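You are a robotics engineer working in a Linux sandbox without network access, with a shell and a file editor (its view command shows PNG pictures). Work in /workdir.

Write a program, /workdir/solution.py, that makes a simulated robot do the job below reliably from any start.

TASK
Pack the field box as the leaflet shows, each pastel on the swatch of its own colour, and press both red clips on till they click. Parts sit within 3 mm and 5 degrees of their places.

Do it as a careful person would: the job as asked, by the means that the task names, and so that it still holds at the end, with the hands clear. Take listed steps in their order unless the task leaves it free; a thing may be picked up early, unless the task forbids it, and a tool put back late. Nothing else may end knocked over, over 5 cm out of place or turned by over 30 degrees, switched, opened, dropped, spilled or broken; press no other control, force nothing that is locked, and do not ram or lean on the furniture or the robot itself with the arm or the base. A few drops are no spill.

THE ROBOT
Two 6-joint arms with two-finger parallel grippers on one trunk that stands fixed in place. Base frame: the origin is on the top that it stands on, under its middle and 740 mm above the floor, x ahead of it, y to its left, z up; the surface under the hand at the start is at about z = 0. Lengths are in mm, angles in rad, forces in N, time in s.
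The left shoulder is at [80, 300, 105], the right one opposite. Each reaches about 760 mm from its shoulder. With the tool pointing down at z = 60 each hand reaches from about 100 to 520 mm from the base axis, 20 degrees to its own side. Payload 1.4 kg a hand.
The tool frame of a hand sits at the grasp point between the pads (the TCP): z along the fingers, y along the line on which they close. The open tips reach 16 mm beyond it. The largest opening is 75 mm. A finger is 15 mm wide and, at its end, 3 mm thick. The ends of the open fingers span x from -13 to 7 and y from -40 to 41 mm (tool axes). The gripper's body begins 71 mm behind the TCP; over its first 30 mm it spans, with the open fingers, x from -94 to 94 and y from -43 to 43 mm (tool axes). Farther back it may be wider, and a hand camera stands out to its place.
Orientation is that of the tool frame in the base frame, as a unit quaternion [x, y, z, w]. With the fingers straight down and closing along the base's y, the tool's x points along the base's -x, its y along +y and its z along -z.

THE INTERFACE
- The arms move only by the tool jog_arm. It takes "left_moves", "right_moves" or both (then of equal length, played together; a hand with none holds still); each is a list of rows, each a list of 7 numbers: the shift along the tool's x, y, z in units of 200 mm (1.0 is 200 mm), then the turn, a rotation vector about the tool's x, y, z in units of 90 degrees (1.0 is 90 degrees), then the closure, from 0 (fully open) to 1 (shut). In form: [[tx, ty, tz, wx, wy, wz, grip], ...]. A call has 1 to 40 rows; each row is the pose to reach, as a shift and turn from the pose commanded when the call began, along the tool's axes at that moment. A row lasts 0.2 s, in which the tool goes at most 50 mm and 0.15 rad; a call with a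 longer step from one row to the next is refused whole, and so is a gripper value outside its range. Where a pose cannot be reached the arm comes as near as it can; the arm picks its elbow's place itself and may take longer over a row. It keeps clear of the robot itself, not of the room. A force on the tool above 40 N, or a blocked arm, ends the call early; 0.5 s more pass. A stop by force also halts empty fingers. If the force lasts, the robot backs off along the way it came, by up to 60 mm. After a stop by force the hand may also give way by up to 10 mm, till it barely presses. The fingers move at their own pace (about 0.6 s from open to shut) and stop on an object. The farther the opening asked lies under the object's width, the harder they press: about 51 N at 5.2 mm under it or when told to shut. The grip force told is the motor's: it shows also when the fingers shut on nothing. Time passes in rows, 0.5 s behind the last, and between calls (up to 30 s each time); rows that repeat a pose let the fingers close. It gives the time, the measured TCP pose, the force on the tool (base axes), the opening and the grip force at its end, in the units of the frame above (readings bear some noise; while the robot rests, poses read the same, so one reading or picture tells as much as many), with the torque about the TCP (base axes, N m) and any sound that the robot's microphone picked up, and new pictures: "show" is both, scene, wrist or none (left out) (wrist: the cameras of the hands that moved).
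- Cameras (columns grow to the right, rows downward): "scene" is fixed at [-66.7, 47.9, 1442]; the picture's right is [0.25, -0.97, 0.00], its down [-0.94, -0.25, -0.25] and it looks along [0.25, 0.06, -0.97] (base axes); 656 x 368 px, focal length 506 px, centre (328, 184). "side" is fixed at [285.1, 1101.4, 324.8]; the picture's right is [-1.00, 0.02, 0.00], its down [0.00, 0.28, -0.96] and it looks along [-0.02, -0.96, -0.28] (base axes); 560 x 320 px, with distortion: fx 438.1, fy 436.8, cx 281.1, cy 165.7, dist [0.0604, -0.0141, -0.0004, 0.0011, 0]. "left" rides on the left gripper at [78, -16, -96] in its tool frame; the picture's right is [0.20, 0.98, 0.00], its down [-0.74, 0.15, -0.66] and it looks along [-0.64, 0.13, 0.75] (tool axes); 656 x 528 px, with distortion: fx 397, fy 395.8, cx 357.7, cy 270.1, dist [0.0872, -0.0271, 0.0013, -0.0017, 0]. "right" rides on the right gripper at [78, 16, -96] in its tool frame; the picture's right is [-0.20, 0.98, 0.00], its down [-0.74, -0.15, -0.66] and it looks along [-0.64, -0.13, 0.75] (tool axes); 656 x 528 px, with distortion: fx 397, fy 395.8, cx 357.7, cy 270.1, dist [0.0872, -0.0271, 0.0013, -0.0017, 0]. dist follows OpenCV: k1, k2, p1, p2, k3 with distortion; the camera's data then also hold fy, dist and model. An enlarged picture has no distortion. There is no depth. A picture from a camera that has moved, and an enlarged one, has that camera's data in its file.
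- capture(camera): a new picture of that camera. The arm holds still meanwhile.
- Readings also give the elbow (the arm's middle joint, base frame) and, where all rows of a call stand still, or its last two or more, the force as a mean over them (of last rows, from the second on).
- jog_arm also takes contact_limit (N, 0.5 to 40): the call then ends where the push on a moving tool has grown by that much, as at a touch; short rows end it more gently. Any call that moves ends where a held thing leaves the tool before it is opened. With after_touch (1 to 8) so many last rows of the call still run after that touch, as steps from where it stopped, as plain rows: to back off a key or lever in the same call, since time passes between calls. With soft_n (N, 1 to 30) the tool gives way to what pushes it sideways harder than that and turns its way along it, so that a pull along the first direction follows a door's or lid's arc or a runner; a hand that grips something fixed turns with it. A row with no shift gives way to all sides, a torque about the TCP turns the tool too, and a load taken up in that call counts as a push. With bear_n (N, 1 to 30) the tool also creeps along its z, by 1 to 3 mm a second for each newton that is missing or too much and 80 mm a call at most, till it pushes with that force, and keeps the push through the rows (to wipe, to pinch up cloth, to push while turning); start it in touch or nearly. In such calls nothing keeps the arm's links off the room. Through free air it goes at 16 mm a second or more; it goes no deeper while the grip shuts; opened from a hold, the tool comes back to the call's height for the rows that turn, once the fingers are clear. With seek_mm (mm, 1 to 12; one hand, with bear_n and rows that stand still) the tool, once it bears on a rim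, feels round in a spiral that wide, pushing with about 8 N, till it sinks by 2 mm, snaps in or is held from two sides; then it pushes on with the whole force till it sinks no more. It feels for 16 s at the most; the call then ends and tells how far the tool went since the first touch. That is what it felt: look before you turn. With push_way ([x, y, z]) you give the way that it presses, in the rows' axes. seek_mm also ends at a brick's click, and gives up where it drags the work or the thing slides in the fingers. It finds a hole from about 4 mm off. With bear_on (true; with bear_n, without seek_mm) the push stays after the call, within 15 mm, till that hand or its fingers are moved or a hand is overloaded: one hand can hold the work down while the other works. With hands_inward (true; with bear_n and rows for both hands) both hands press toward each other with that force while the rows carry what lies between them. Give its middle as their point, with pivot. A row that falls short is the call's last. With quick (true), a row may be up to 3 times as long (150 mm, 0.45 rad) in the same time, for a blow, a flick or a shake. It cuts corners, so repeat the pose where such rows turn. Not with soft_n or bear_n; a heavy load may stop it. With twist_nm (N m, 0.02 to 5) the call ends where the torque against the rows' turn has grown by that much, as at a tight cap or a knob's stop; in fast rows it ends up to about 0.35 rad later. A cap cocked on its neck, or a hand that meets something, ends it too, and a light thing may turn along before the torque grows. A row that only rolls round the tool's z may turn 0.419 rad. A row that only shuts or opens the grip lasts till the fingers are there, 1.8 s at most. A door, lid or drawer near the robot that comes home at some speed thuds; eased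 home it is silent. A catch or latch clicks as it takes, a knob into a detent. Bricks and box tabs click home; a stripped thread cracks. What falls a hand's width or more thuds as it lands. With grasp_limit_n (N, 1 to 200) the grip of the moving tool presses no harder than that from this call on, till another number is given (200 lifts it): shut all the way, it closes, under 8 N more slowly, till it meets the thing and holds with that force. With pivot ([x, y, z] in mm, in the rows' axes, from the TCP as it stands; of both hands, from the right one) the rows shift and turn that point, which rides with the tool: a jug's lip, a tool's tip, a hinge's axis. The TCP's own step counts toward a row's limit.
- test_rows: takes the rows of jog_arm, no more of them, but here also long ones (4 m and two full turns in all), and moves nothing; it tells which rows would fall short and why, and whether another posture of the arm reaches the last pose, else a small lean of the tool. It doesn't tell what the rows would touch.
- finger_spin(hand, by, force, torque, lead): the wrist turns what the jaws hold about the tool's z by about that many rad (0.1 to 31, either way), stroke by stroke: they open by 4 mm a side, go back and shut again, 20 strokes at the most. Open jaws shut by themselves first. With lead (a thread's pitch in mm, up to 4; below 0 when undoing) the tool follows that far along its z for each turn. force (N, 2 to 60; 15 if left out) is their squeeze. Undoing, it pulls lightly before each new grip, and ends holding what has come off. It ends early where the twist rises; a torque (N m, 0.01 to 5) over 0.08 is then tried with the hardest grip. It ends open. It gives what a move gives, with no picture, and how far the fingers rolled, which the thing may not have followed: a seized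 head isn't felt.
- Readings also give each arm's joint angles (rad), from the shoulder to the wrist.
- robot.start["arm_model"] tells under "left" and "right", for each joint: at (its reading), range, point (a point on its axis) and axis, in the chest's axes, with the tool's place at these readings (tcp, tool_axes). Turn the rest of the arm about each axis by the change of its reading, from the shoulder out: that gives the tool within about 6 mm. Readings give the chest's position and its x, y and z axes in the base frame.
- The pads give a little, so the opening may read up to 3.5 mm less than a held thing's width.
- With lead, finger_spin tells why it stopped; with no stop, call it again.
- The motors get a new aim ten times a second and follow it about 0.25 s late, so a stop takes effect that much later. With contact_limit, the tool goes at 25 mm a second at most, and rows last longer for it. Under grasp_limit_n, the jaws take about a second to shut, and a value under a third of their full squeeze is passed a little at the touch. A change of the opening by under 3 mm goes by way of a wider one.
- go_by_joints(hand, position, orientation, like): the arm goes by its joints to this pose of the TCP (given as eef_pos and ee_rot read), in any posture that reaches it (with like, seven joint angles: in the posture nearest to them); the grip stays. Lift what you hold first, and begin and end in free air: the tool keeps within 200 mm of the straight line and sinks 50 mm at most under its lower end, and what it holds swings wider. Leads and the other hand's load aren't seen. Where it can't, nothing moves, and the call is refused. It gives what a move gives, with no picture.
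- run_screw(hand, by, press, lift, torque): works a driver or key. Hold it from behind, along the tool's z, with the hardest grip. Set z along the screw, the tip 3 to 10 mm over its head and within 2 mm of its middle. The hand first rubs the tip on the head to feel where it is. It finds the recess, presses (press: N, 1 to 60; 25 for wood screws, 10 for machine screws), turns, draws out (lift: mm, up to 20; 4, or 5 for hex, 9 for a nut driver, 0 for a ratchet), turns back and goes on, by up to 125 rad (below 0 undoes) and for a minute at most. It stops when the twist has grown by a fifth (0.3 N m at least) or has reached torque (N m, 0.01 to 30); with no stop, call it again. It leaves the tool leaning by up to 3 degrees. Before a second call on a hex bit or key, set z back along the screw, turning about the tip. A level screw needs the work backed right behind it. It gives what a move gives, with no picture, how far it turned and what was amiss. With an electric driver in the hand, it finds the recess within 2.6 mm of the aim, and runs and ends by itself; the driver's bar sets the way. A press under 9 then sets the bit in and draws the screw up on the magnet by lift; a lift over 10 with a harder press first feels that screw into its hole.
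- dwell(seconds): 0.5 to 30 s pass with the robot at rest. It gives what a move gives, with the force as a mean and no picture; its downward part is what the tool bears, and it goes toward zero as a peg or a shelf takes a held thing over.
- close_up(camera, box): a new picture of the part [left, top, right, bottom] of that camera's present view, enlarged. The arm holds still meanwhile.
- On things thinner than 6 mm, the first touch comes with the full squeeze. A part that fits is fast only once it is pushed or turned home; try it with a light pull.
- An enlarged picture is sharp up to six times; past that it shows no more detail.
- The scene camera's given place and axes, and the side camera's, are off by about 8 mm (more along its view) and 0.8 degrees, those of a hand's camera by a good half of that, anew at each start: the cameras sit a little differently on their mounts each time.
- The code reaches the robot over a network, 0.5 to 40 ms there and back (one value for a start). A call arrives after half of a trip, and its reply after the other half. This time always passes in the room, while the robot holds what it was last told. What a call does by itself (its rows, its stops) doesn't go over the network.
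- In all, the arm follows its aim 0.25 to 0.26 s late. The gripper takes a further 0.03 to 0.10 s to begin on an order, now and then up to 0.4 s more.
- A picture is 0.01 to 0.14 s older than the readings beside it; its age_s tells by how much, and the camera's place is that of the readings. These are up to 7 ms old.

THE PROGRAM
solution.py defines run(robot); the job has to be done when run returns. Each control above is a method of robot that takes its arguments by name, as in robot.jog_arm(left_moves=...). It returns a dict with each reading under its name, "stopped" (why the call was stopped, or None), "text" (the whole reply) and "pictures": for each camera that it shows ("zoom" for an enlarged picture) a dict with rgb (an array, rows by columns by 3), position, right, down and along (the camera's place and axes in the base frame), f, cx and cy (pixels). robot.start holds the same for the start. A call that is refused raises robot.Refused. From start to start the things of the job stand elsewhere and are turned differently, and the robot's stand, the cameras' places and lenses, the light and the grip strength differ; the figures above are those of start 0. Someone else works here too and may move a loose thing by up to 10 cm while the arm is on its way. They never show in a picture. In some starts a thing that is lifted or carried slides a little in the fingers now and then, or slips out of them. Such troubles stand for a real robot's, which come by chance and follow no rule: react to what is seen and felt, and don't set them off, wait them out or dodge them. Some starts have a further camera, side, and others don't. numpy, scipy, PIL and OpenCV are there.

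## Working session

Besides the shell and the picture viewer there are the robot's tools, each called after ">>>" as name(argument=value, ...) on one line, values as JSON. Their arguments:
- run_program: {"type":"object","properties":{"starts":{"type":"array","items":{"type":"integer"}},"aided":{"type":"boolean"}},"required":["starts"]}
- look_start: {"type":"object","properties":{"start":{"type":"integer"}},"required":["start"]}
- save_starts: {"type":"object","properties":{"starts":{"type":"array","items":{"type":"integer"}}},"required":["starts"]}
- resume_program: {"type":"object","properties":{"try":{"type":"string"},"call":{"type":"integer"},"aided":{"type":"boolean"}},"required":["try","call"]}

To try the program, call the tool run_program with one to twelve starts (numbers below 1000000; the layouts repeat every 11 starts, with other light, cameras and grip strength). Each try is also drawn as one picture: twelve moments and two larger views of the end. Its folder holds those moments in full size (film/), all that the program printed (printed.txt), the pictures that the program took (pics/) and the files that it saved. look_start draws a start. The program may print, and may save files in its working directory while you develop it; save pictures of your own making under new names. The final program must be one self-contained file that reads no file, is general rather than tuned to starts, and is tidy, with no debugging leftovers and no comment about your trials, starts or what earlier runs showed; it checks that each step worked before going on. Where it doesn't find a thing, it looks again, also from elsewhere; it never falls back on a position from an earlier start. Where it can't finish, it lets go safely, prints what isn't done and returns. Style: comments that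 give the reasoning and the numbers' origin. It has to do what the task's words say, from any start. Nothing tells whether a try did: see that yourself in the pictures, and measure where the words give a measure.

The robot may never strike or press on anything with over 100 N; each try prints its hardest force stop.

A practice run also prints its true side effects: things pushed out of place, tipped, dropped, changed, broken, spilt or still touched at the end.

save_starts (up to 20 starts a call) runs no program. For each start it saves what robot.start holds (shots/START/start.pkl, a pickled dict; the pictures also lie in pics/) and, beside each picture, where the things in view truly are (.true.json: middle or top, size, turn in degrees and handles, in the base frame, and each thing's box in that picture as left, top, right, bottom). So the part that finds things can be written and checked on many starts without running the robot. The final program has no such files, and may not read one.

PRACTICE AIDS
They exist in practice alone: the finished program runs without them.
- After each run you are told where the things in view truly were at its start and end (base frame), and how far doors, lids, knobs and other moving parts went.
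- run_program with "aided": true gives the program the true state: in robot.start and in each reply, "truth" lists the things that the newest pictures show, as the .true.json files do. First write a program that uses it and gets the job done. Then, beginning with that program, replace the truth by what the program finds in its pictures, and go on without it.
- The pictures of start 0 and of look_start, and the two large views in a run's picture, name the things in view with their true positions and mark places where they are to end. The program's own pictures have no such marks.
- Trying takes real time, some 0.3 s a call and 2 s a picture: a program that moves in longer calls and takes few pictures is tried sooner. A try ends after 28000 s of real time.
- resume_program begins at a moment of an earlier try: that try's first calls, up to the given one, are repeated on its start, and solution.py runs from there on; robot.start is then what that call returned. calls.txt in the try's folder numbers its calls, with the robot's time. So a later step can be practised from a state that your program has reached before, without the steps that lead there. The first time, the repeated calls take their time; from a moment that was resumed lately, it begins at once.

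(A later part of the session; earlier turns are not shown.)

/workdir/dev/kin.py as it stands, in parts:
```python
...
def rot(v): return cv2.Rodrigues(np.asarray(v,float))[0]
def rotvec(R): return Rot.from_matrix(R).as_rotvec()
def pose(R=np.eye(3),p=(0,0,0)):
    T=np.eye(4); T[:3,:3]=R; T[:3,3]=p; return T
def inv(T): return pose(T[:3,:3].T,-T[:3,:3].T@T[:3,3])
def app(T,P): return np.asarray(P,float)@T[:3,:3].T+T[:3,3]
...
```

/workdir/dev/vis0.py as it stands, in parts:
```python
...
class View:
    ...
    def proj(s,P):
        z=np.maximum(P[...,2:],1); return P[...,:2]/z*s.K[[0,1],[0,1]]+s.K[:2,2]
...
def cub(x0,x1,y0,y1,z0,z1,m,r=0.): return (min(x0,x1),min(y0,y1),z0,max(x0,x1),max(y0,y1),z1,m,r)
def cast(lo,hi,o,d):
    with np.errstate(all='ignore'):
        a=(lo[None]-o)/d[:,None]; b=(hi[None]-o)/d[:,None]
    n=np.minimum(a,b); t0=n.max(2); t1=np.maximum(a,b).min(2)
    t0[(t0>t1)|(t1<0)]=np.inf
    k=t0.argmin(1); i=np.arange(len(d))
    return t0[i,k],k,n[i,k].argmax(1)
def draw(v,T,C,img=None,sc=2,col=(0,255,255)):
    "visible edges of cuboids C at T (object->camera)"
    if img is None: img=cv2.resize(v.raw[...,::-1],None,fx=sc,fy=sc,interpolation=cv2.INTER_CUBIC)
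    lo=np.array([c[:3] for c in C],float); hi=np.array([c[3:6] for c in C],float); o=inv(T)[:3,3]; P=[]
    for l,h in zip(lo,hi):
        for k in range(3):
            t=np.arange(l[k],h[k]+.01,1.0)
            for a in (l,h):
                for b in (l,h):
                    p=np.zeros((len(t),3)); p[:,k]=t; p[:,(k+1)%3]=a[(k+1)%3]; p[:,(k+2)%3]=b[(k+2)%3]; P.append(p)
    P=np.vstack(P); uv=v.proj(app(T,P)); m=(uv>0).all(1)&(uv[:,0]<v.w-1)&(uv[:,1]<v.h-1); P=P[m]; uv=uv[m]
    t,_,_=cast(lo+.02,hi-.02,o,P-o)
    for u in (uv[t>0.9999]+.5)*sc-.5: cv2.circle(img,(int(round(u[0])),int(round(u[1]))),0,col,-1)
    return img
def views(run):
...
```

View /workdir/v/a.png

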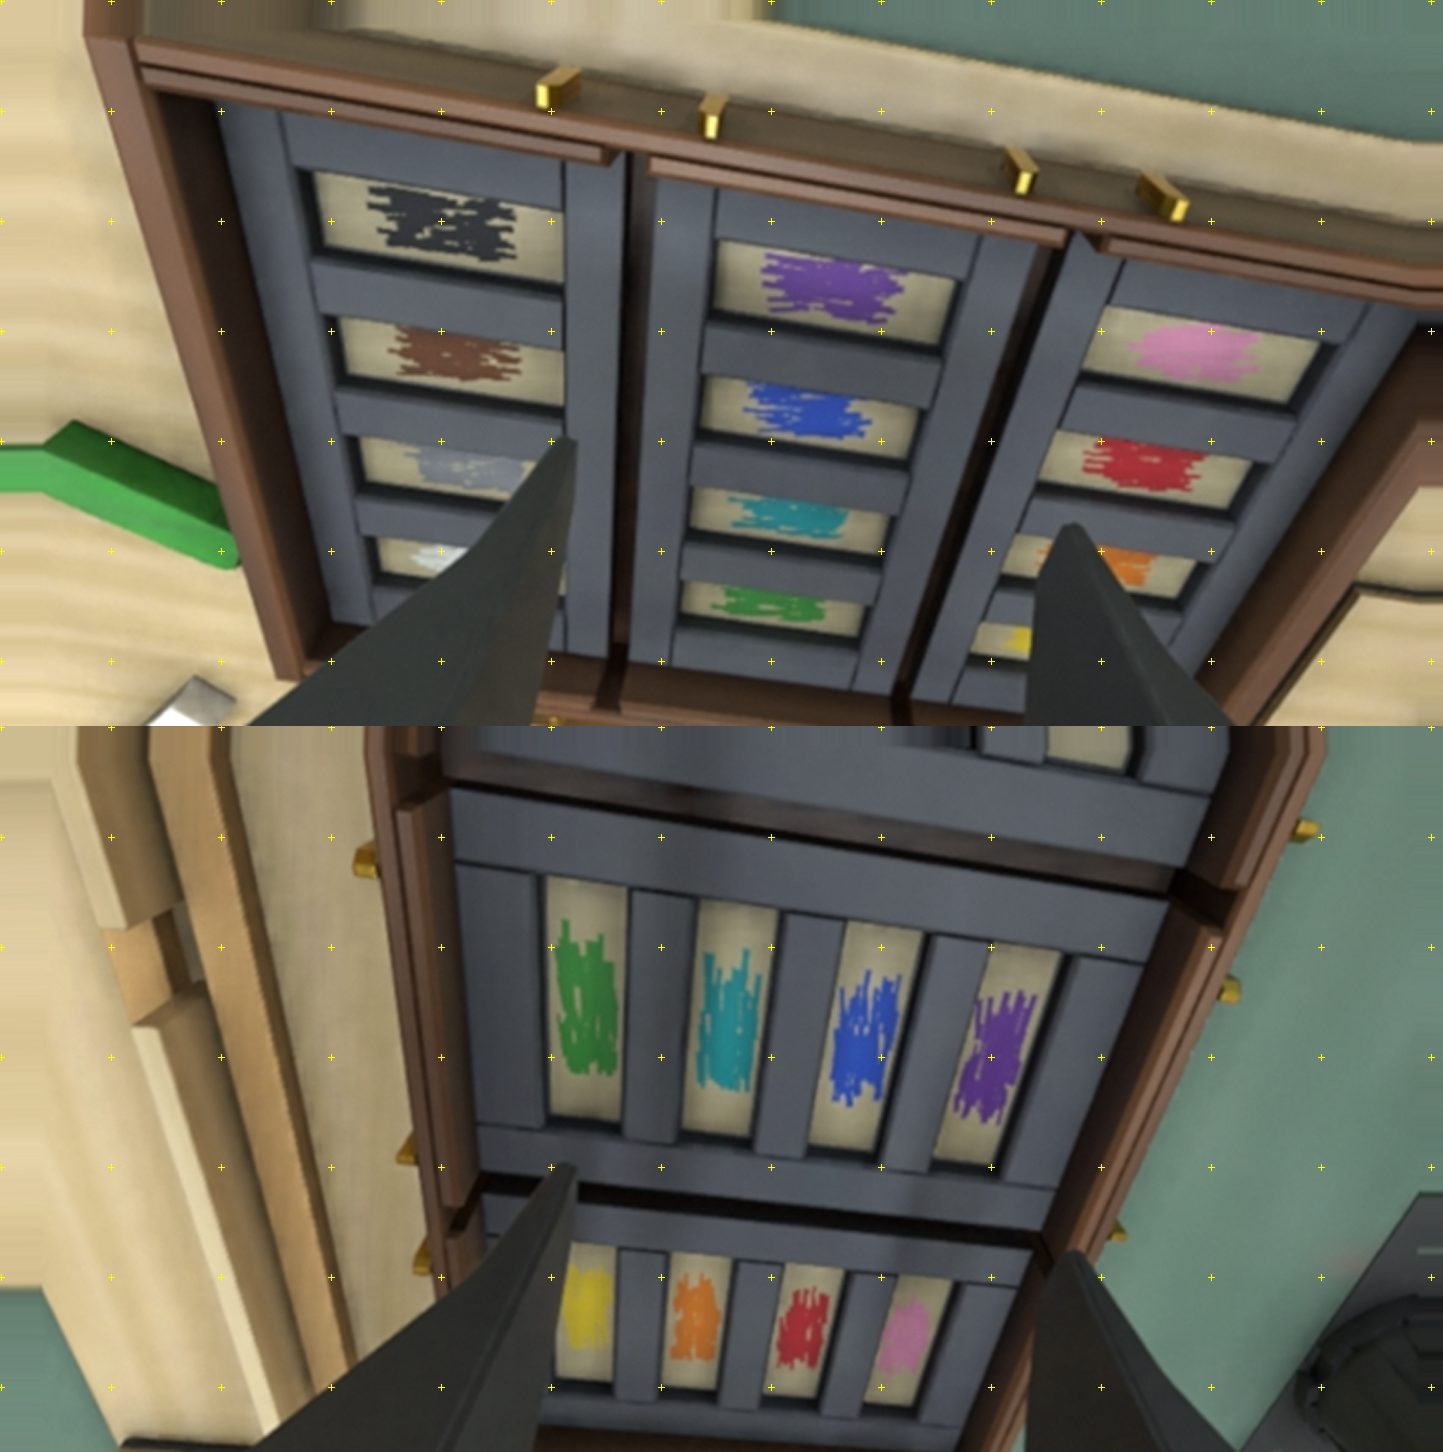

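```bash
cd /workdir; cat > dev/fit0.py <<'E'
from vis0 import *
from scipy.optimize import least_squares
COL=dict(wall=(112,78,62),foam=(88,92,102),paper=(175,168,135),board=(205,185,135),brass=(190,150,50),div=(220,205,160),mat=(95,125,108),rail=(195,160,110),
 cover=(205,185,135),knob=(115,78,60),black=(35,35,35),clip=(160,45,45),finger=(55,55,55))
SIDE=0.6
def edge_pts(C,ids,o):
    B=np.array([c[:6] for c in C],float); r=np.array([c[7] for c in C],float)
    c,k,si,sj,t=ids; c=c.astype(int); k=k.astype(int); n=np.arange(len(c)); i=(k+1)%3; j=(k+2)%3
    mid=(B[c,:3]+B[c,3:])/2; h=(B[c,3:]-B[c,:3])/2-r[c,None]
    S=np.zeros((len(c),3)); S[n,i]=si; S[n,j]=sj; D=np.zeros((len(c),3)); D[n,k]=1
    P=mid+h*(S+D*t[:,None]); v=o-P
    fi=v[n,i]*si>r[c]; fj=v[n,j]*sj>r[c]
    N=np.cross(D,v); N/=np.linalg.norm(N,axis=1,keepdims=True)
    # outward: away from the face that is seen
    ref=np.zeros_like(S); ref[n,j]=np.where(fi,sj,0); ref[n,i]=np.where(fi,0,si)
    N*=np.sign((N*ref).sum(1))[:,None]
    P=P+r[c,None]*np.where((fi&fj)[:,None],S/np.sqrt(2),N)
    return P,D,N,fi|fj,fi&fj
def samples(C,v,T,step=4.,use=None,gap=1.6):
    ids=[]
    for ci,c in enumerate(C):
        if use is not None and not use(c): continue
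        for k in range(3):
            L=c[3+k]-c[k]; n=int((L-2)/step)
            if n<1: continue
            t=((np.arange(n)+.5)/n*2-1)*(L-2)/L
            for si in (-1,1):
                for sj in (-1,1): ids.append(np.c_[np.full((n,4),(ci,k,si,sj)),t])
    ids=np.vstack(ids).T; o=inv(T)[:3,3]
    P,D,N,vis,crease=edge_pts(C,ids,o)
    Pc=app(T,P); uv=v.proj(Pc)
    m=vis&(Pc[:,2]>20)&(uv>4).all(1)&(uv[:,0]<v.w-5)&(uv[:,1]<v.h-5)
    m[m]=v.ok[uv[m,1].round().astype(int),uv[m,0].round().astype(int)]>0
    ids,P,D,N,crease,Pc,uv=ids[:,m],P[m],D[m],N[m],crease[m],Pc[m],uv[m]
    lo=np.array([c[:3] for c in C],float); hi=np.array([c[3:6] for c in C],float)
    rr=np.array([c[7] for c in C])[ids[0].astype(int)]
    px=Pc[:,2]/v.f
    t,k,ax=cast(lo,hi,o,P-N*(0.3*px)[:,None]-o)
    m=(k==ids[0])&np.isfinite(t)
    ids,P,D,N,crease,Pc,uv,px,rr=ids[:,m],P[m],D[m],N[m],crease[m],Pc[m],uv[m],px[m],rr[m]
    col=np.array([COL[c[6]] for c in C],float); mat=np.array([list(COL).index(c[6]) for c in C])
    out=[]
    for s in (-1,1):
        t,k,ax=cast(lo,hi,o,P+s*N*(gap*px+0.42*rr*(s>0))[:,None]-o)
        out.append((col[k]*np.where(ax==2,1,SIDE)[:,None],np.where(np.isfinite(t),mat[k],-1),k))
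    e=v.proj(app(T,P+D*.1))-uv; e/=np.linalg.norm(e,axis=1,keepdims=True); n=np.c_[-e[:,1],e[:,0]]
    n*=np.sign(((v.proj(app(T,P+N*.1))-uv)*n).sum(1))[:,None]
    d=out[1][0]-out[0][0]; mag=np.linalg.norm(d,axis=1)
    m=(mag>25)&(out[1][1]>=0)&(out[0][1]>=0)
    return dict(ids=ids[:,m],P=P[m],uv=uv[m],n=n[m],d=d[m]/mag[m,None],mag=mag[m],ma=out[0][1][m],mb=out[1][1][m])
def response(v,S,L,ds=.5):
    t=np.arange(-L-1,L+1.01,ds); e=np.c_[-S['n'][:,1],S['n'][:,0]]
    G=S['uv'][:,None]+t[None,:,None]*S['n'][:,None]
    I=sum(cv2.remap(v.img,(G+a*e[:,None]).astype(np.float32),None,cv2.INTER_LINEAR,borderMode=cv2.BORDER_REPLICATE) for a in (-1.5,0,1.5))/3
    ok=cv2.remap(v.ok,G.astype(np.float32),None,cv2.INTER_NEAREST)
    k=int(round(1/ds)); dI=I[:,2*k:]-I[:,:-2*k]
    r=(dI*S['d'][:,None]).sum(2)*ok[:,k:-k]
    return t[k:-k],np.maximum(r,0)/S['mag'][:,None]
def match(v,S,L,sig=None):
    t,r=response(v,S,L); sig=sig or L/1.5
    pk=np.zeros_like(r,bool); pk[:,1:-1]=(r[:,1:-1]>=r[:,:-2])&(r[:,1:-1]>r[:,2:])
    sc=np.minimum(r,.5)*pk*np.exp(-.5*(t/sig)**2); k=np.clip(sc.argmax(1),1,len(t)-2); i=np.arange(len(k))
    a,b,c=r[i,k-1],r[i,k],r[i,k+1]
    off=t[k]+(t[1]-t[0])*np.clip((a-c)/(2*(a-2*b+c)-1e-9),-1,1)
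    w=(sc[i,k]>0)*np.clip((b-.08)/.2,0,1)*np.clip(b*S['mag']/25,0,1)
    return off,w
def solve(v,T,P,uv,n,w,scale):
    for it in range(5):
        Pc=app(T,P); r=((v.proj(Pc)-uv)*n).sum(1)
        g=np.c_[n*v.f/Pc[:,2:],-(n*Pc[:,:2]).sum(1)*v.f/Pc[:,2]**2]
        c=Pc.mean(0); J=np.c_[np.cross(Pc-c,g),g]; W=w/(1+(r/scale)**2)
        x=np.linalg.solve(J.T@(J*W[:,None])+np.diag([400,400,400,.01,.01,.01]),-J.T@(W*r))
        R=rot(x[:3]); T=pose(R,c-R@c+x[3:])@T
    return T,r
def refine(v,T,C,Ls=(12,8,5,3,2),**kw):
    for L in Ls:
        S=samples(C,v,T,**kw); off,w=match(v,S,L)
        S['hit']=S['uv']+off[:,None]*S['n']; S['w']=w
        T,r=solve(v,T,S['P'],S['hit'],S['n'],w,L/4); S['r']=r
    return T,S
BOX=dict(W=84,zb=6,zt=40,xe=136,yw=80,yl=76,zl=40,zf=16,zp=6.5,pitch=92,slot=3,fs=3.5,px=29.5,py=9.5,row=32,g0=13.5,g1=16.5,gy=88,gz0=15,gz1=40,rw=.5,rf=.5)
def box_model(p):
    p=type('P',(),p); C=[cub(-144,144,-p.W,p.W,0,p.zb,'wall',p.rw)]
    for s in (-1,1):
        C+=[cub(s*p.xe,s*144,-p.W,p.W,p.zb,p.zt,'wall',p.rw),cub(-p.xe,p.xe,s*p.yw,s*p.W,p.zb,p.zt,'wall',p.rw)]
        for x in (-p.pitch/2,p.pitch/2):
            for u in (-1,1): C.append(cub(x+u*p.g0,x+u*p.g1,s*p.W,s*p.gy,p.gz0,p.gz1,'brass',.3))
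    for b in (-1,0,1):
        x=b*p.pitch
        def span(sl): return (-p.xe if b<0 else x-p.pitch/2+sl),(p.xe if b>0 else x+p.pitch/2-sl)
        for s in (-1,1): C.append(cub(*span(p.slot),s*p.yl,s*p.yw,p.zb,p.zl,'wall',p.rw))
        a,c=span(p.fs)
        C+=[cub(a,x-p.px,-p.yl,p.yl,p.zb,p.zf,'foam',p.rf),cub(x+p.px,c,-p.yl,p.yl,p.zb,p.zf,'foam',p.rf)]
        ys=[-p.yl]+[(k-1.5)*p.row+s*p.py for k in range(4) for s in (-1,1)]+[p.yl]
        for k in range(5): C.append(cub(x-p.px,x+p.px,ys[2*k],ys[2*k+1],p.zb,p.zf,'foam',p.rf))
        C.append(cub(x-p.px-1,x+p.px+1,-70,70,p.zb-1,p.zp,'paper'))
    return C
BOARD=cub(-400,400,-100,215,-8,0,'board')
TBOX=pose(rot([0,0,-np.pi/2]),(297,200,8))
def finger_mask(v):
    m=np.zeros((v.h,v.w),np.uint8)
    cv2.fillPoly(m,[np.array([(255,192),(268,196),(262,270),(205,528),(0,528),(0,420),(200,258)]),np.array([(485,230),(497,235),(550,315),(656,400),(656,528),(455,528),(462,270)]),np.array([(0,460),(656,460),(656,528),(0,528)])],1)
    v.ok&=1-m
def swatch_init(v,T,p=BOX):
    ref={(-1,0):(200,130,165),(-1,1):(175,35,48),(-1,2):(200,115,45),(-1,3):(195,175,40),(0,0):(100,55,140),(0,1):(45,78,175),(0,2):(35,130,140),(0,3):(55,135,55)}
    I=v.img/ (np.linalg.norm(v.img,axis=2,keepdims=True)+1e-6); d=[]
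    for (b,k),c in ref.items():
        m=((I@(np.array(c)/np.linalg.norm(c))>np.cos(.09))&(v.ok>0)).astype(np.uint8)
        n,l,st,ce=cv2.connectedComponentsWithStats(cv2.morphologyEx(m,cv2.MORPH_CLOSE,np.ones((5,5))))
        u=v.proj(app(T,[b*p['pitch'],(k-1.5)*p['row'],p['zp']]))
        c=[ce[i]-u for i in range(1,n) if st[i,4]>150 and np.linalg.norm(ce[i]-u)<70]
        if c: d.append(min(c,key=np.linalg.norm))
    if not d: return T
    d=np.median(d,0); return pose(rot([-d[1]/v.f*.8,d[0]/v.f*.8,0]))@T
E
cat > dev/t1.py <<'E'
from fit0 import *
V=views('runs/005_start0')[:13]
C=box_model(BOX)+[BOARD]
ims=[];Ts=[]
for v in V:
    finger_mask(v)
    T=swatch_init(v,inv(v.T)@TBOX)
    T,S=refine(v,T,C,Ls=(14,10,8,6,4,3),use=lambda c:c[6]!='board')
    Tc=TBOX@inv(T)
    print(len(S['w']),S['w'].mean().round(2),np.median(abs(S['r'])).round(2),Tc[:3,3]-v.T[:3,3],np.degrees(rotvec(Tc[:3,:3]@v.T[:3,:3].T)))
    ims.append(draw(v,T,C[:-1],sc=1)[:360]); Ts.append(T)
pickle.dump(Ts,open('v/Ts.pkl','wb'))
cv2.imwrite('v/a.png',np.vstack([np.hstack(ims[i:i+2]) for i in (1,3,7,9)]))
E
time PYTHONPATH=dev python3 dev/t1.py
```

```text
Traceback (most recent call last):
  File "/workdir/dev/t1.py", line 1, in <module>
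    from fit0 import *
  File "/workdir/dev/fit0.py", line 1, in <module>
    from vis0 import *
  File "/workdir/dev/vis0.py", line 1, in <module>
    from kin import *
  File "/workdir/dev/kin.py", line 1, in <module>
    import numpy as np, cv2
ModuleNotFoundError: No module named 'cv2'

real	0m0.373s
user	0m0.269s
sys	0m0.077s
```

View /workdir/v/a.png

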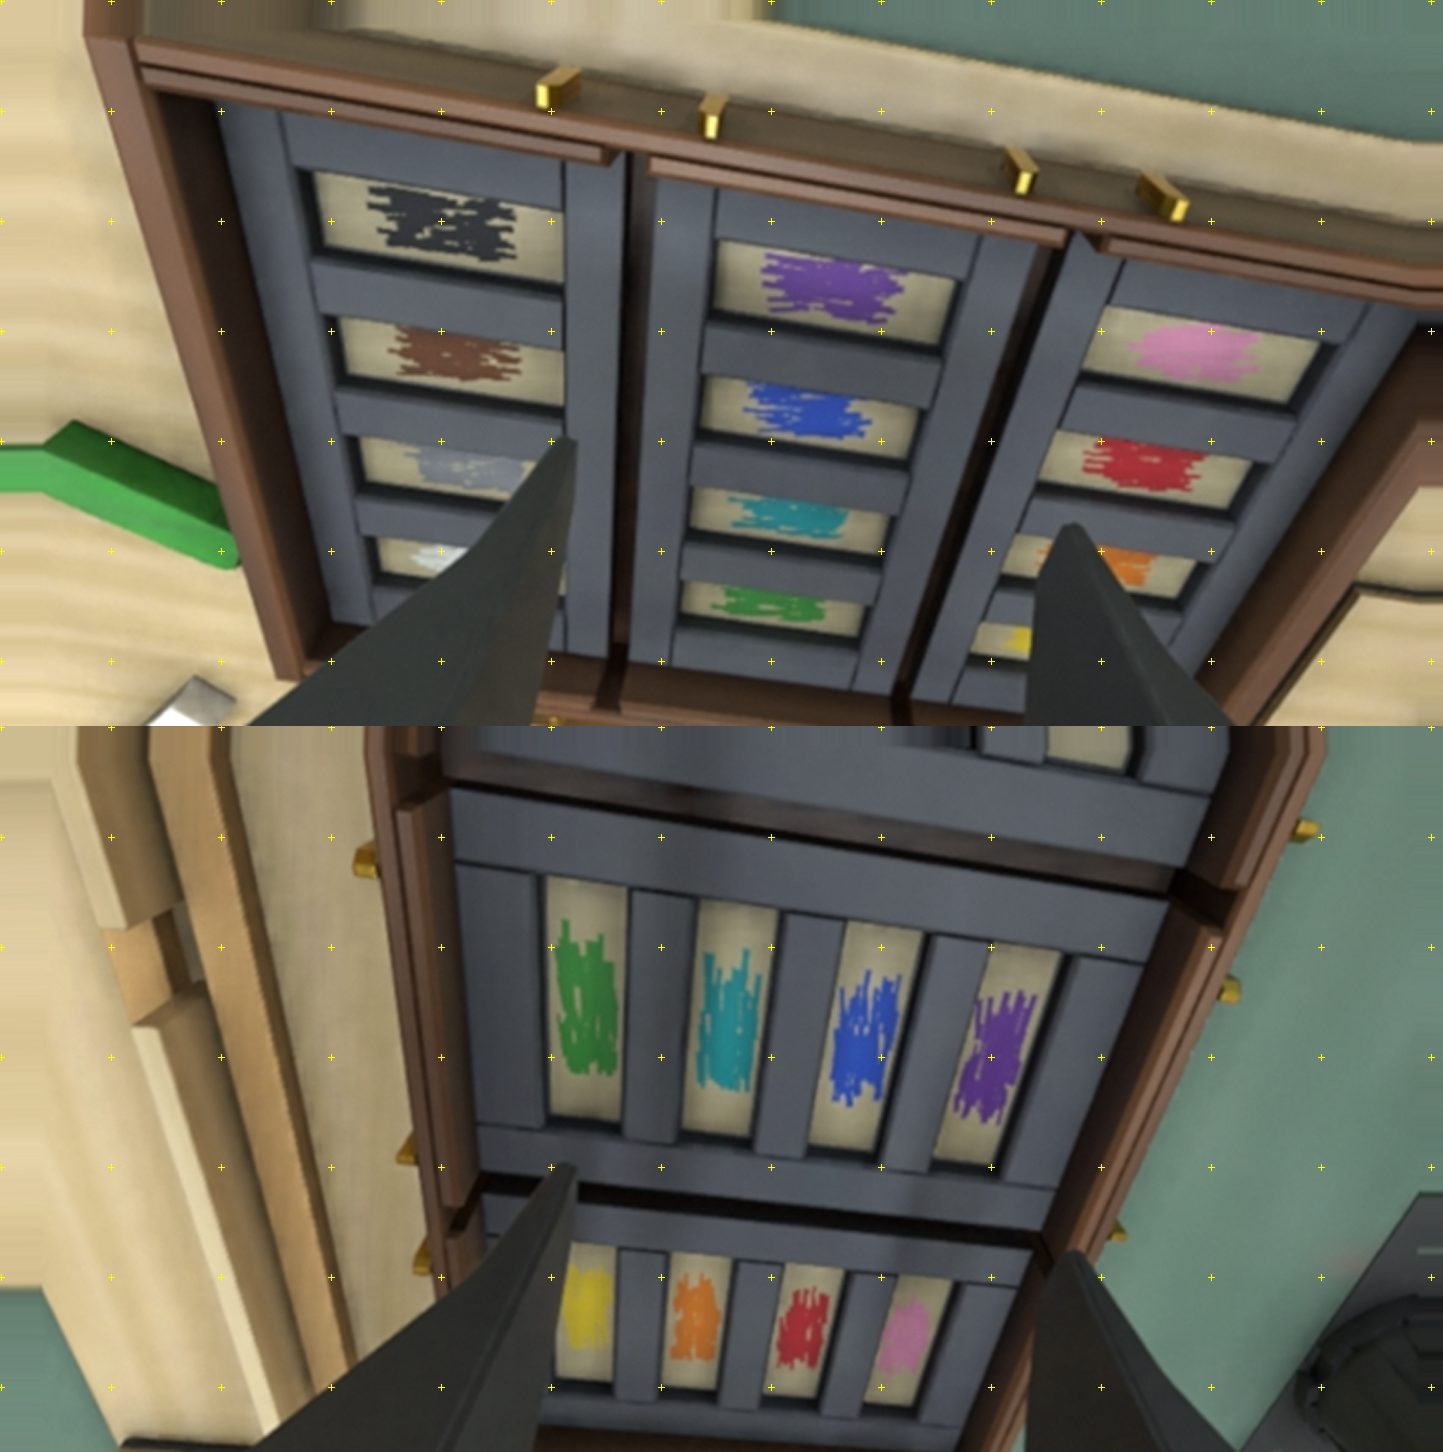

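```bash
cd /workdir; time python3 dev/t1.py
```

```text
674 0.76 0.92 [ 1.84 -0.89 -1.02] [-1.94  1.1  -2.9 ]
888 0.75 1.22 [ 2.21  5.5  -1.35] [-2.7   1.67 -3.17]
674 0.8 1.14 [ 6.79  2.77 -1.45] [-1.17  3.16 -2.98]
1322 0.74 0.9 [3.99 4.05 0.81] [-2.29  2.53 -3.26]
973 0.76 0.93 [ 0.34 -0.57 -4.33] [-1.47  1.54 -3.02]
662 0.75 1.02 [ 0.89 -3.71 -1.99] [-1.43  0.71 -2.95]
648 0.73 0.97 [ 3.94 -2.47  1.79] [-2.52  1.62 -2.89]
665 0.75 0.86 [-7.14 -4.03 -2.91] [-0.83 -0.84 -3.36]
1182 0.73 1.07 [ 4.04  3.26 -1.35] [-1.45  2.54 -2.73]
928 0.71 1.2 [ 1.06  1.01 -7.74] [-1.35  1.73 -3.08]
604 0.47 1.21 [14.23  0.49 -3.08] [-0.31  1.92 -2.93]
861 0.74 0.91 [ -2.91   5.6  -12.77] [-3.1   0.76 -2.36]
859 0.78 0.74 [  1.05   4.24 -12.34] [-2.15  1.89 -2.8 ]
real	0m30.891s
user	0m6.544s
sys	0m22.947s
```

View /workdir/v/a.png

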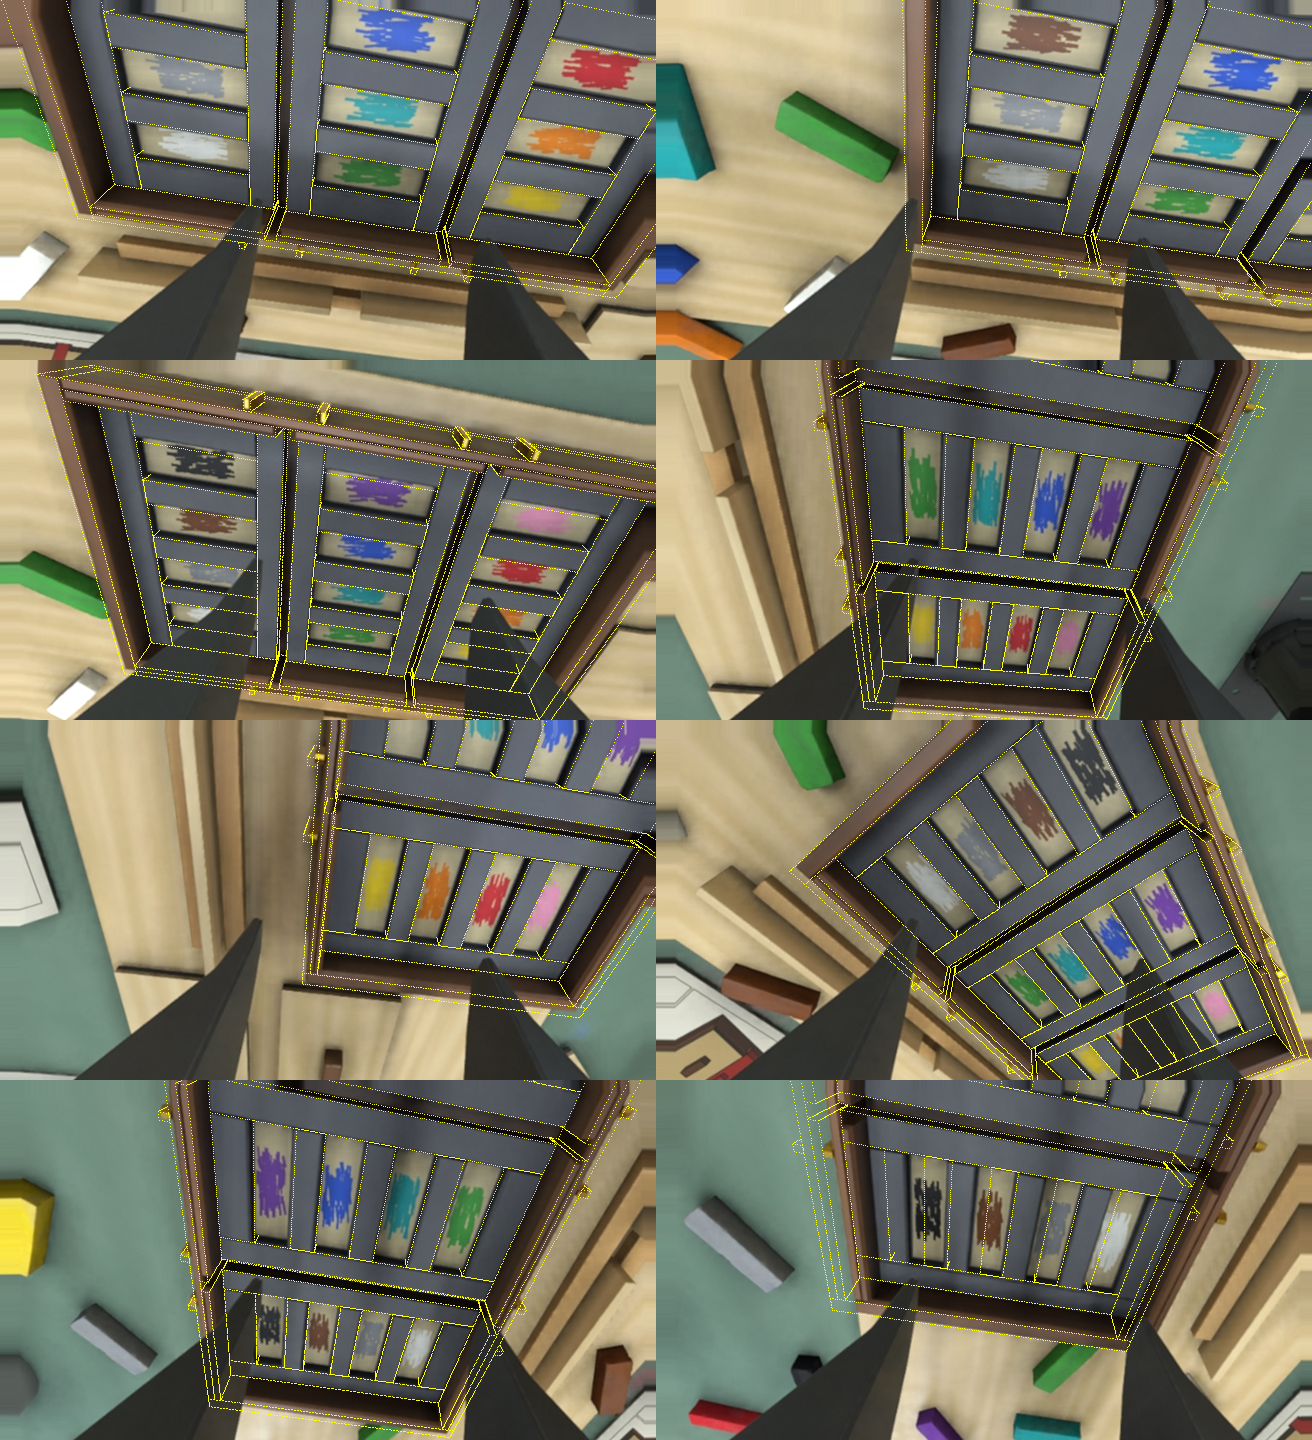

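```bash
cd /workdir; python3 - <<'E'
import re
s=open('dev/vis0.py').read()
a=s.index('def cast('); b=s.index('def draw(')
s=s[:a]+'''def cast(lo,hi,o,d):
    d=np.where(abs(d)<1e-9,1e-9,d); q=(1/d).T
    T=np.full(len(d),np.inf); K=np.zeros(len(d),int); A=np.zeros(len(d),int)
    for k,(l,h) in enumerate(zip(lo-o,hi-o)):
        a=l[:,None]*q; b=h[:,None]*q; n=np.minimum(a,b); t0=n.max(0); t1=np.maximum(a,b).min(0)
        m=np.nonzero((t0<=t1)&(t1>0)&(t0<T))[0]
        T[m]=t0[m]; K[m]=k; A[m]=n[:,m].argmax(0)
    return T,K,A
'''+s[b:]
open('dev/vis0.py','w').write(s)
E
cat > dev/t2.py <<'E'
from fit0 import *
import scipy.sparse as sp
V=views('runs/005_start0')[:13]; Ts=pickle.load(open('v/Ts.pkl','rb'))
del V[10],Ts[10]
for v in V: finger_mask(v)
p=dict(BOX); p.update(zt=36,zl=36)
names=[k for k in p if k not in ('rw','rf','zb')]
def ba(V,Ts,p,names,model,Ls,use,extra=[]):
  for L in Ls:
    C=model(p)+extra; SS=[]
    for v,T in zip(V,Ts):
        S=samples(C,v,T,use=use); off,w=match(v,S,L); S['hit']=S['uv']+off[:,None]*S['n']; S['w']=w; SS.append(S)
    for it in range(4):
        C=model(p)+extra; Cs=[model({**p,k:p[k]+.01})+extra for k in names]
        n=len(names); H=np.zeros((n+6*len(V),)*2); b=np.zeros(len(H)); cs=[]; rs=[]
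        for i,(v,T,S) in enumerate(zip(V,Ts,SS)):
            o=inv(T)[:3,3]; P=edge_pts(C,S['ids'],o)[0]; Pc=app(T,P); nn=S['n']
            r=((v.proj(Pc)-S['hit'])*nn).sum(1); g=np.c_[nn*v.f/Pc[:,2:],-(nn*Pc[:,:2]).sum(1)*v.f/Pc[:,2]**2]; c=Pc.mean(0); cs.append(c)
            J=np.c_[np.array([(((edge_pts(C2,S['ids'],o)[0]-P)@T[:3,:3].T)*g).sum(1)/.01 for C2 in Cs]).T,np.cross(Pc-c,g),g]
            W=S['w']/(1+(r/(L/5))**2); ix=np.r_[np.arange(n),n+6*i+np.arange(6)]
            H[np.ix_(ix,ix)]+=J.T@(J*W[:,None]); b[ix]-=J.T@(W*r); rs.append(r[S['w']>.5])
        x=np.linalg.solve(H+np.diag([1]*n+[10,10,10,.01,.01,.01]*len(V)),b)
        for k,d in zip(names,x): p[k]+=d
        for i,c in enumerate(cs):
            d=x[n+6*i:n+6*i+6]; R=rot(d[:3]); Ts[i]=pose(R,c-R@c+d[3:])@Ts[i]
    print(L,np.median(abs(np.concatenate(rs))).round(3),{k:round(float(p[k]),1) for k in names})
  return SS
if __name__=='__main__':
  ba(V,Ts,p,names,box_model,(8,6,5,4,3,3,2,2),lambda c:c[6]!='board',[BOARD])
  for v,T in zip(V,Ts):
    Tc=TBOX@inv(T)
    print(Tc[:3,3]-v.T[:3,3],np.degrees(rotvec(Tc[:3,:3]@v.T[:3,:3].T)))
  C=box_model(p)
  cv2.imwrite('v/a.png',np.vstack([draw(V[i],Ts[i],C,sc=2.2)[:700] for i in (3,4)]))
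  pickle.dump((Ts,p),open('v/Ts2.pkl','wb'))
E
time python3 dev/t2.py
```

```text
8 0.536 {'W': 83.2, 'zt': 34.8, 'xe': 134.1, 'yw': 79.4, 'yl': 74.8, 'zl': 35.8, 'zf': 15.2, 'zp': 6.5, 'pitch': 91.5, 'slot': 4.2, 'fs': 3.2, 'px': 28.9, 'py': 9.3, 'row': 32.7, 'g0': 13.6, 'g1': 16.2, 'gy': 87.6, 'gz0': 15.1, 'gz1': 39.7}
6 0.48 {'W': 83.2, 'zt': 34.4, 'xe': 134.0, 'yw': 79.4, 'yl': 74.7, 'zl': 36.3, 'zf': 15.0, 'zp': 6.5, 'pitch': 91.4, 'slot': 3.4, 'fs': 3.2, 'px': 28.8, 'py': 9.2, 'row': 32.7, 'g0': 13.2, 'g1': 16.5, 'gy': 87.5, 'gz0': 15.1, 'gz1': 39.7}
5 0.437 {'W': 83.3, 'zt': 34.0, 'xe': 133.8, 'yw': 79.5, 'yl': 74.7, 'zl': 36.6, 'zf': 14.8, 'zp': 6.5, 'pitch': 91.3, 'slot': 3.4, 'fs': 3.2, 'px': 28.7, 'py': 9.2, 'row': 32.7, 'g0': 13.1, 'g1': 16.5, 'gy': 87.4, 'gz0': 15.1, 'gz1': 39.7}
4 0.411 {'W': 83.3, 'zt': 33.7, 'xe': 133.6, 'yw': 79.2, 'yl': 74.6, 'zl': 36.6, 'zf': 14.8, 'zp': 6.5, 'pitch': 91.2, 'slot': 3.1, 'fs': 3.2, 'px': 28.7, 'py': 9.2, 'row': 32.6, 'g0': 12.9, 'g1': 16.6, 'gy': 87.2, 'gz0': 15.0, 'gz1': 39.7}
3 0.386 {'W': 83.2, 'zt': 33.5, 'xe': 133.6, 'yw': 79.0, 'yl': 74.5, 'zl': 36.5, 'zf': 14.7, 'zp': 6.5, 'pitch': 91.2, 'slot': 3.4, 'fs': 3.2, 'px': 28.7, 'py': 9.2, 'row': 32.5, 'g0': 12.8, 'g1': 16.6, 'gy': 87.1, 'gz0': 15.0, 'gz1': 39.7}
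3 0.384 {'W': 83.2, 'zt': 33.5, 'xe': 133.5, 'yw': 78.5, 'yl': 74.4, 'zl': 36.5, 'zf': 14.7, 'zp': 6.5, 'pitch': 91.1, 'slot': 3.4, 'fs': 3.2, 'px': 28.6, 'py': 9.2, 'row': 32.5, 'g0': 12.8, 'g1': 16.6, 'gy': 87.1, 'gz0': 15.0, 'gz1': 39.7}
2 0.316 {'W': 83.2, 'zt': 33.4, 'xe': 133.5, 'yw': 78.0, 'yl': 74.4, 'zl': 36.5, 'zf': 14.7, 'zp': 6.5, 'pitch': 91.1, 'slot': 3.1, 'fs': 3.3, 'px': 28.7, 'py': 9.2, 'row': 32.5, 'g0': 12.8, 'g1': 16.6, 'gy': 87.0, 'gz0': 15.0, 'gz1': 39.6}
2 0.303 {'W': 83.2, 'zt': 33.3, 'xe': 133.4, 'yw': 77.9, 'yl': 74.3, 'zl': 36.4, 'zf': 14.6, 'zp': 6.5, 'pitch': 91.1, 'slot': 3.1, 'fs': 3.3, 'px': 28.6, 'py': 9.2, 'row': 32.4, 'g0': 12.7, 'g1': 16.6, 'gy': 87.0, 'gz0': 15.0, 'gz1': 39.6}
[ 5.53  0.39 -5.06] [-2.64  1.81 -2.93]
[ 5.19  3.03 -4.5 ] [-2.05  2.27 -2.97]
[ 6.42  4.95 -3.92] [-1.53  2.86 -3.01]
[ 4.83  2.4  -5.16] [-1.9   2.1  -3.07]
[-0.32  2.56 -6.18] [-2.18  1.62 -3.08]
[-0.33  0.15 -4.83] [-2.51  0.65 -3.05]
[ 1.84 -0.47 -4.2 ] [-2.88  0.9  -3.02]
[-0.67  1.8  -3.9 ] [-2.64  0.78 -3.  ]
[ 3.27  4.85 -4.82] [-1.48  2.17 -2.87]
[  1.72   1.06 -13.79] [-1.82  1.88 -2.85]
[  0.06   0.78 -12.2 ] [-1.82  1.36 -3.  ]
[  3.3    0.48 -11.9 ] [-1.11  2.34 -2.88]
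real	0m15.511s
user	0m7.566s
sys	0m7.799s
```

View /workdir/v/a.png

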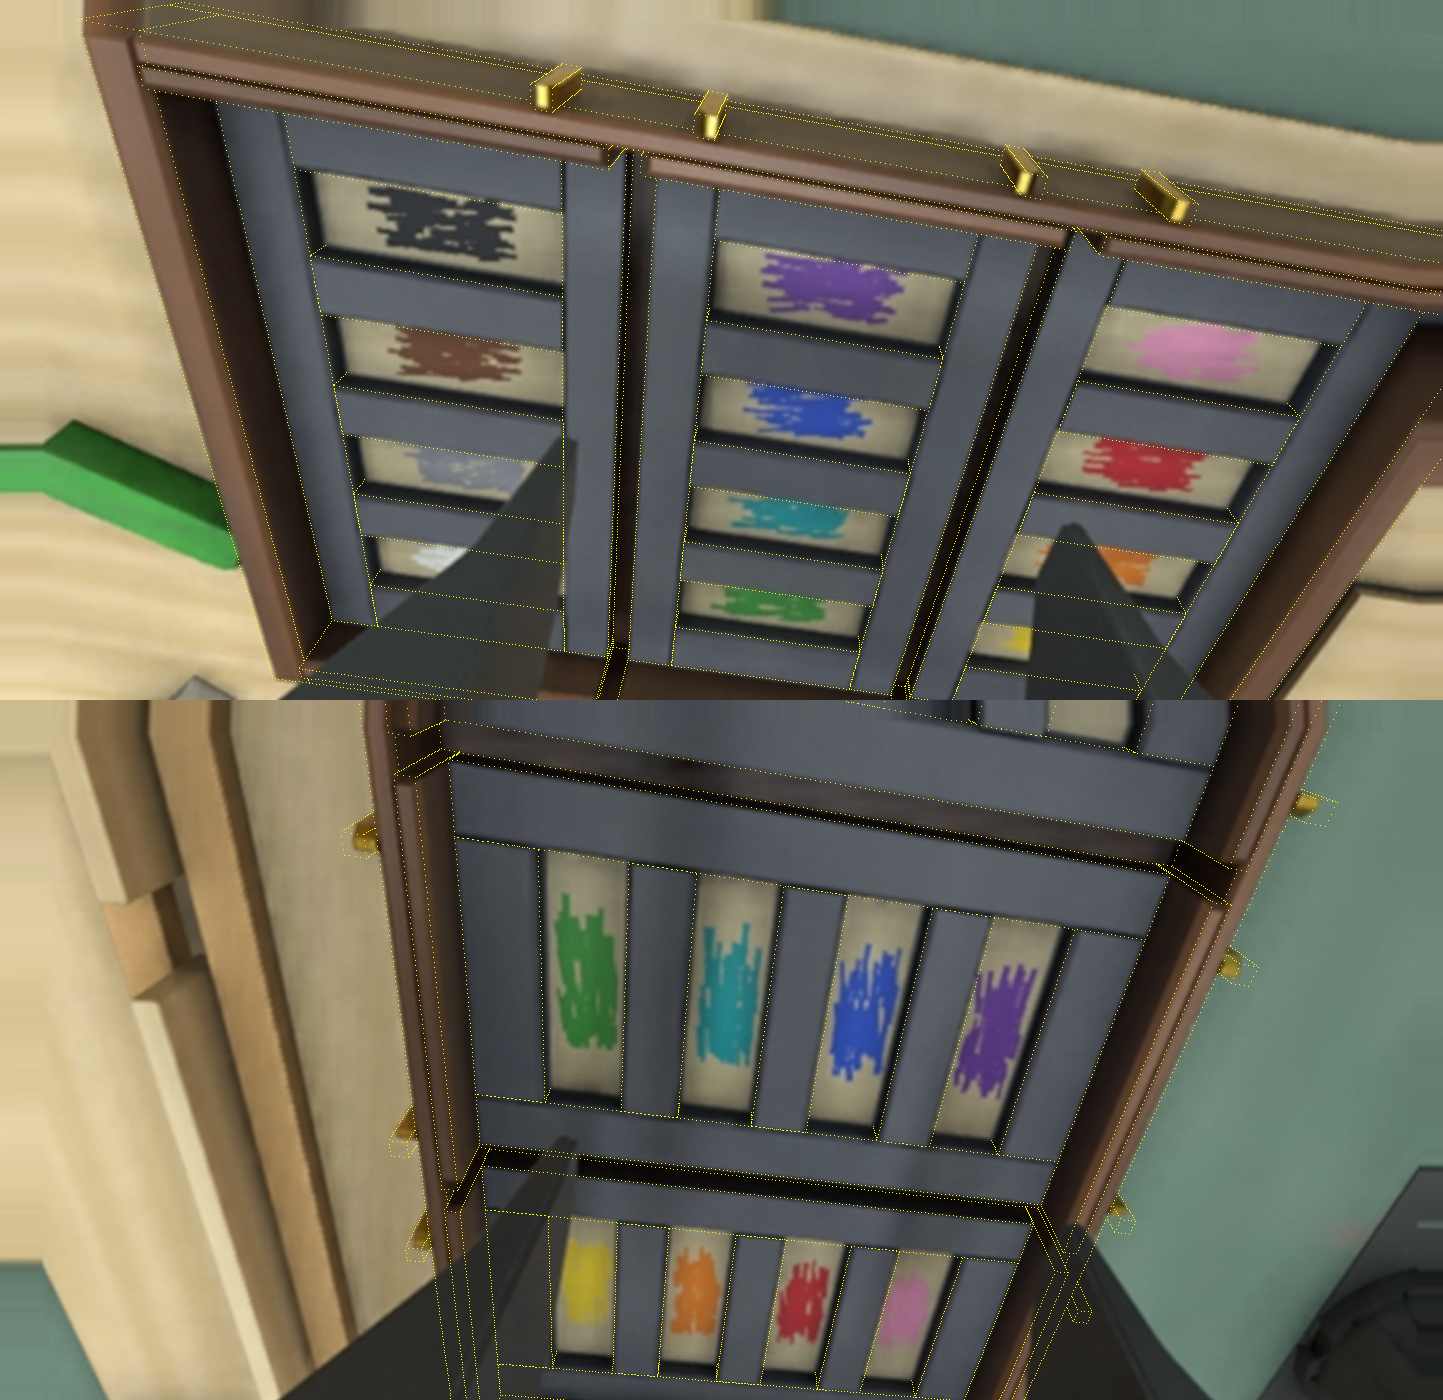

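```bash
cd /workdir; cat > dev/ba.py <<'E'
from fit0 import *
def groups(run):
    G=[]
    for v in views(run):
        if v.name=='zoom':
            p=G[-1][0]; H=v.K@np.linalg.inv(p.K); v.ok=cv2.warpPerspective(p.ok,H,(v.w,v.h),flags=cv2.INTER_NEAREST); G[-1].append(v)
        else: finger_mask(v); G.append([v])
    return G
def ba(G,Ts,p,names,model,Ls,use,extra=[],fixpose=False,step=3):
  for L in Ls:
    C=model(p)+extra; SS=[]
    for i,(g,T) in enumerate(zip(G,Ts)):
      for v in g:
        z=v.f/g[0].f
        try: S=samples(C,v,T,use=use,step=step/z**.7)
        except ValueError: continue
        if len(S['P'])<3: continue
        off,w=match(v,S,L*z**.7); S['hit']=S['uv']+off[:,None]*S['n']; S['w']=w/z; SS.append((i,v,S,z))
    for it in range(4):
        C=model(p)+extra; Cs=[model({**p,k:p[k]+.01})+extra for k in names]
        n=len(names); H=np.zeros((n+6*len(G),)*2); b=np.zeros(len(H)); rs=[]; c=np.array([0,0,150.])
        for i,v,S,z in SS:
            T=Ts[i]; o=inv(T)[:3,3]; P=edge_pts(C,S['ids'],o)[0]; Pc=app(T,P); nn=S['n']
            r=((v.proj(Pc)-S['hit'])*nn).sum(1); g=np.c_[nn*v.f/Pc[:,2:],-(nn*Pc[:,:2]).sum(1)*v.f/Pc[:,2]**2]
            J=np.c_[np.array([(((edge_pts(C2,S['ids'],o)[0]-P)@T[:3,:3].T)*g).sum(1)/.01 for C2 in Cs]).reshape(n,len(P)).T,np.cross(Pc-c,g),g]
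            W=S['w']/(1+(r/(L*z**.7/5))**2); ix=np.r_[np.arange(n),n+6*i+np.arange(6)]
            H[np.ix_(ix,ix)]+=J.T@(J*W[:,None]); b[ix]-=J.T@(W*r); rs.append(r[S['w']*z>.5]/z)
        x=np.linalg.solve(H+np.diag([1]*n+list(np.array([100,100,100,.01,.01,.01])*(1e12 if fixpose else 1))*len(G)),b)
        for k,d in zip(names,x): p[k]+=d
        for i in range(len(G)):
            d=x[n+6*i:n+6*i+6]; R=rot(d[:3]); Ts[i]=pose(R,c-R@c+d[3:])@Ts[i]
    if L==Ls[-1]: print(L,np.median(abs(np.concatenate(rs))).round(3),{k:round(float(p[k]),1) for k in names})
E
cat > dev/t3.py <<'E'
from ba import *
Ts,p=pickle.load(open('v/Ts2.pkl','rb'))
G=groups('runs/005_start0')[:13]; del G[10]
G2=groups('runs/006_start0')
p.update(gz1=36,gy=87,W=84,yw=79.5,yl=75,zt=35,zl=35,xe=134,pitch=91,row=32.5,zb=5.5)
C=box_model(p)+[BOARD]; use=lambda c:c[6]!='board'
for k in (0,1,2,3,4,6,8):
    v=G2[k][0]
    d=[np.linalg.norm(g[0].T[:3,3]-v.T[:3,3])+200*np.linalg.norm(rotvec(g[0].T[:3,:3].T@v.T[:3,:3])) for g in G]; j=np.argmin(d[:12])
    T=inv(v.T)@G[j][0].T@Ts[j]
    T,S=refine(v,T,C,Ls=(14,10,8,6,4,3),use=use); print(k,S['w'].mean(),np.median(abs(S['r'])))
    G.append(G2[k]); Ts.append(T)
names=[k for k in p if k not in ('zb',)]
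ba(G,Ts,p,names,box_model,(5,4,3,3,2.5,2.5,2,2),use,[BOARD])
pickle.dump((Ts,p),open('v/Ts3.pkl','wb'))
C=box_model(p); ims=[draw(v,T,C,sc=1) for g,T in zip(G,Ts) for v in g[1:]]
cv2.imwrite('v/a.png',np.vstack([np.hstack([ims[a],ims[b]]) for a,b in ((0,1),(3,5),(7,8))]))
E
export MALLOC_TRIM_THRESHOLD_=1000000000 MALLOC_MMAP_THRESHOLD_=1000000000 OPENBLAS_NUM_THREADS=1; time python3 dev/t3.py
```

```text
0 0.8125953491410948 0.602249881908784
1 0.7800279439615435 0.7607251218756713
2 0.786472539959198 0.8379606274868636
3 0.8213796355310594 0.6324091382403136
4 0.6735740539710645 0.853091484373396
6 0.7497102555435197 1.1390741207950652
8 0.48567119111854806 1.3379288736131851
2 0.233 {'W': 83.5, 'zt': 37.9, 'xe': 133.9, 'yw': 78.8, 'yl': 74.6, 'zl': 39.0, 'zf': 17.0, 'zp': 6.5, 'pitch': 91.5, 'slot': 3.6, 'fs': 3.5, 'px': 29.0, 'py': 9.4, 'row': 32.6, 'g0': 12.6, 'g1': 16.7, 'gy': 87.3, 'gz0': 18.5, 'gz1': 38.5, 'rw': 2.6, 'rf': -0.2}
2 0.225 {'W': 83.5, 'zt': 37.8, 'xe': 133.8, 'yw': 78.8, 'yl': 74.5, 'zl': 39.0, 'zf': 16.9, 'zp': 6.5, 'pitch': 91.5, 'slot': 3.6, 'fs': 3.5, 'px': 29.0, 'py': 9.5, 'row': 32.6, 'g0': 12.7, 'g1': 16.7, 'gy': 87.4, 'gz0': 18.5, 'gz1': 38.7, 'rw': 2.6, 'rf': -0.3}
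real	0m21.618s
user	0m18.776s
sys	0m2.875s
```

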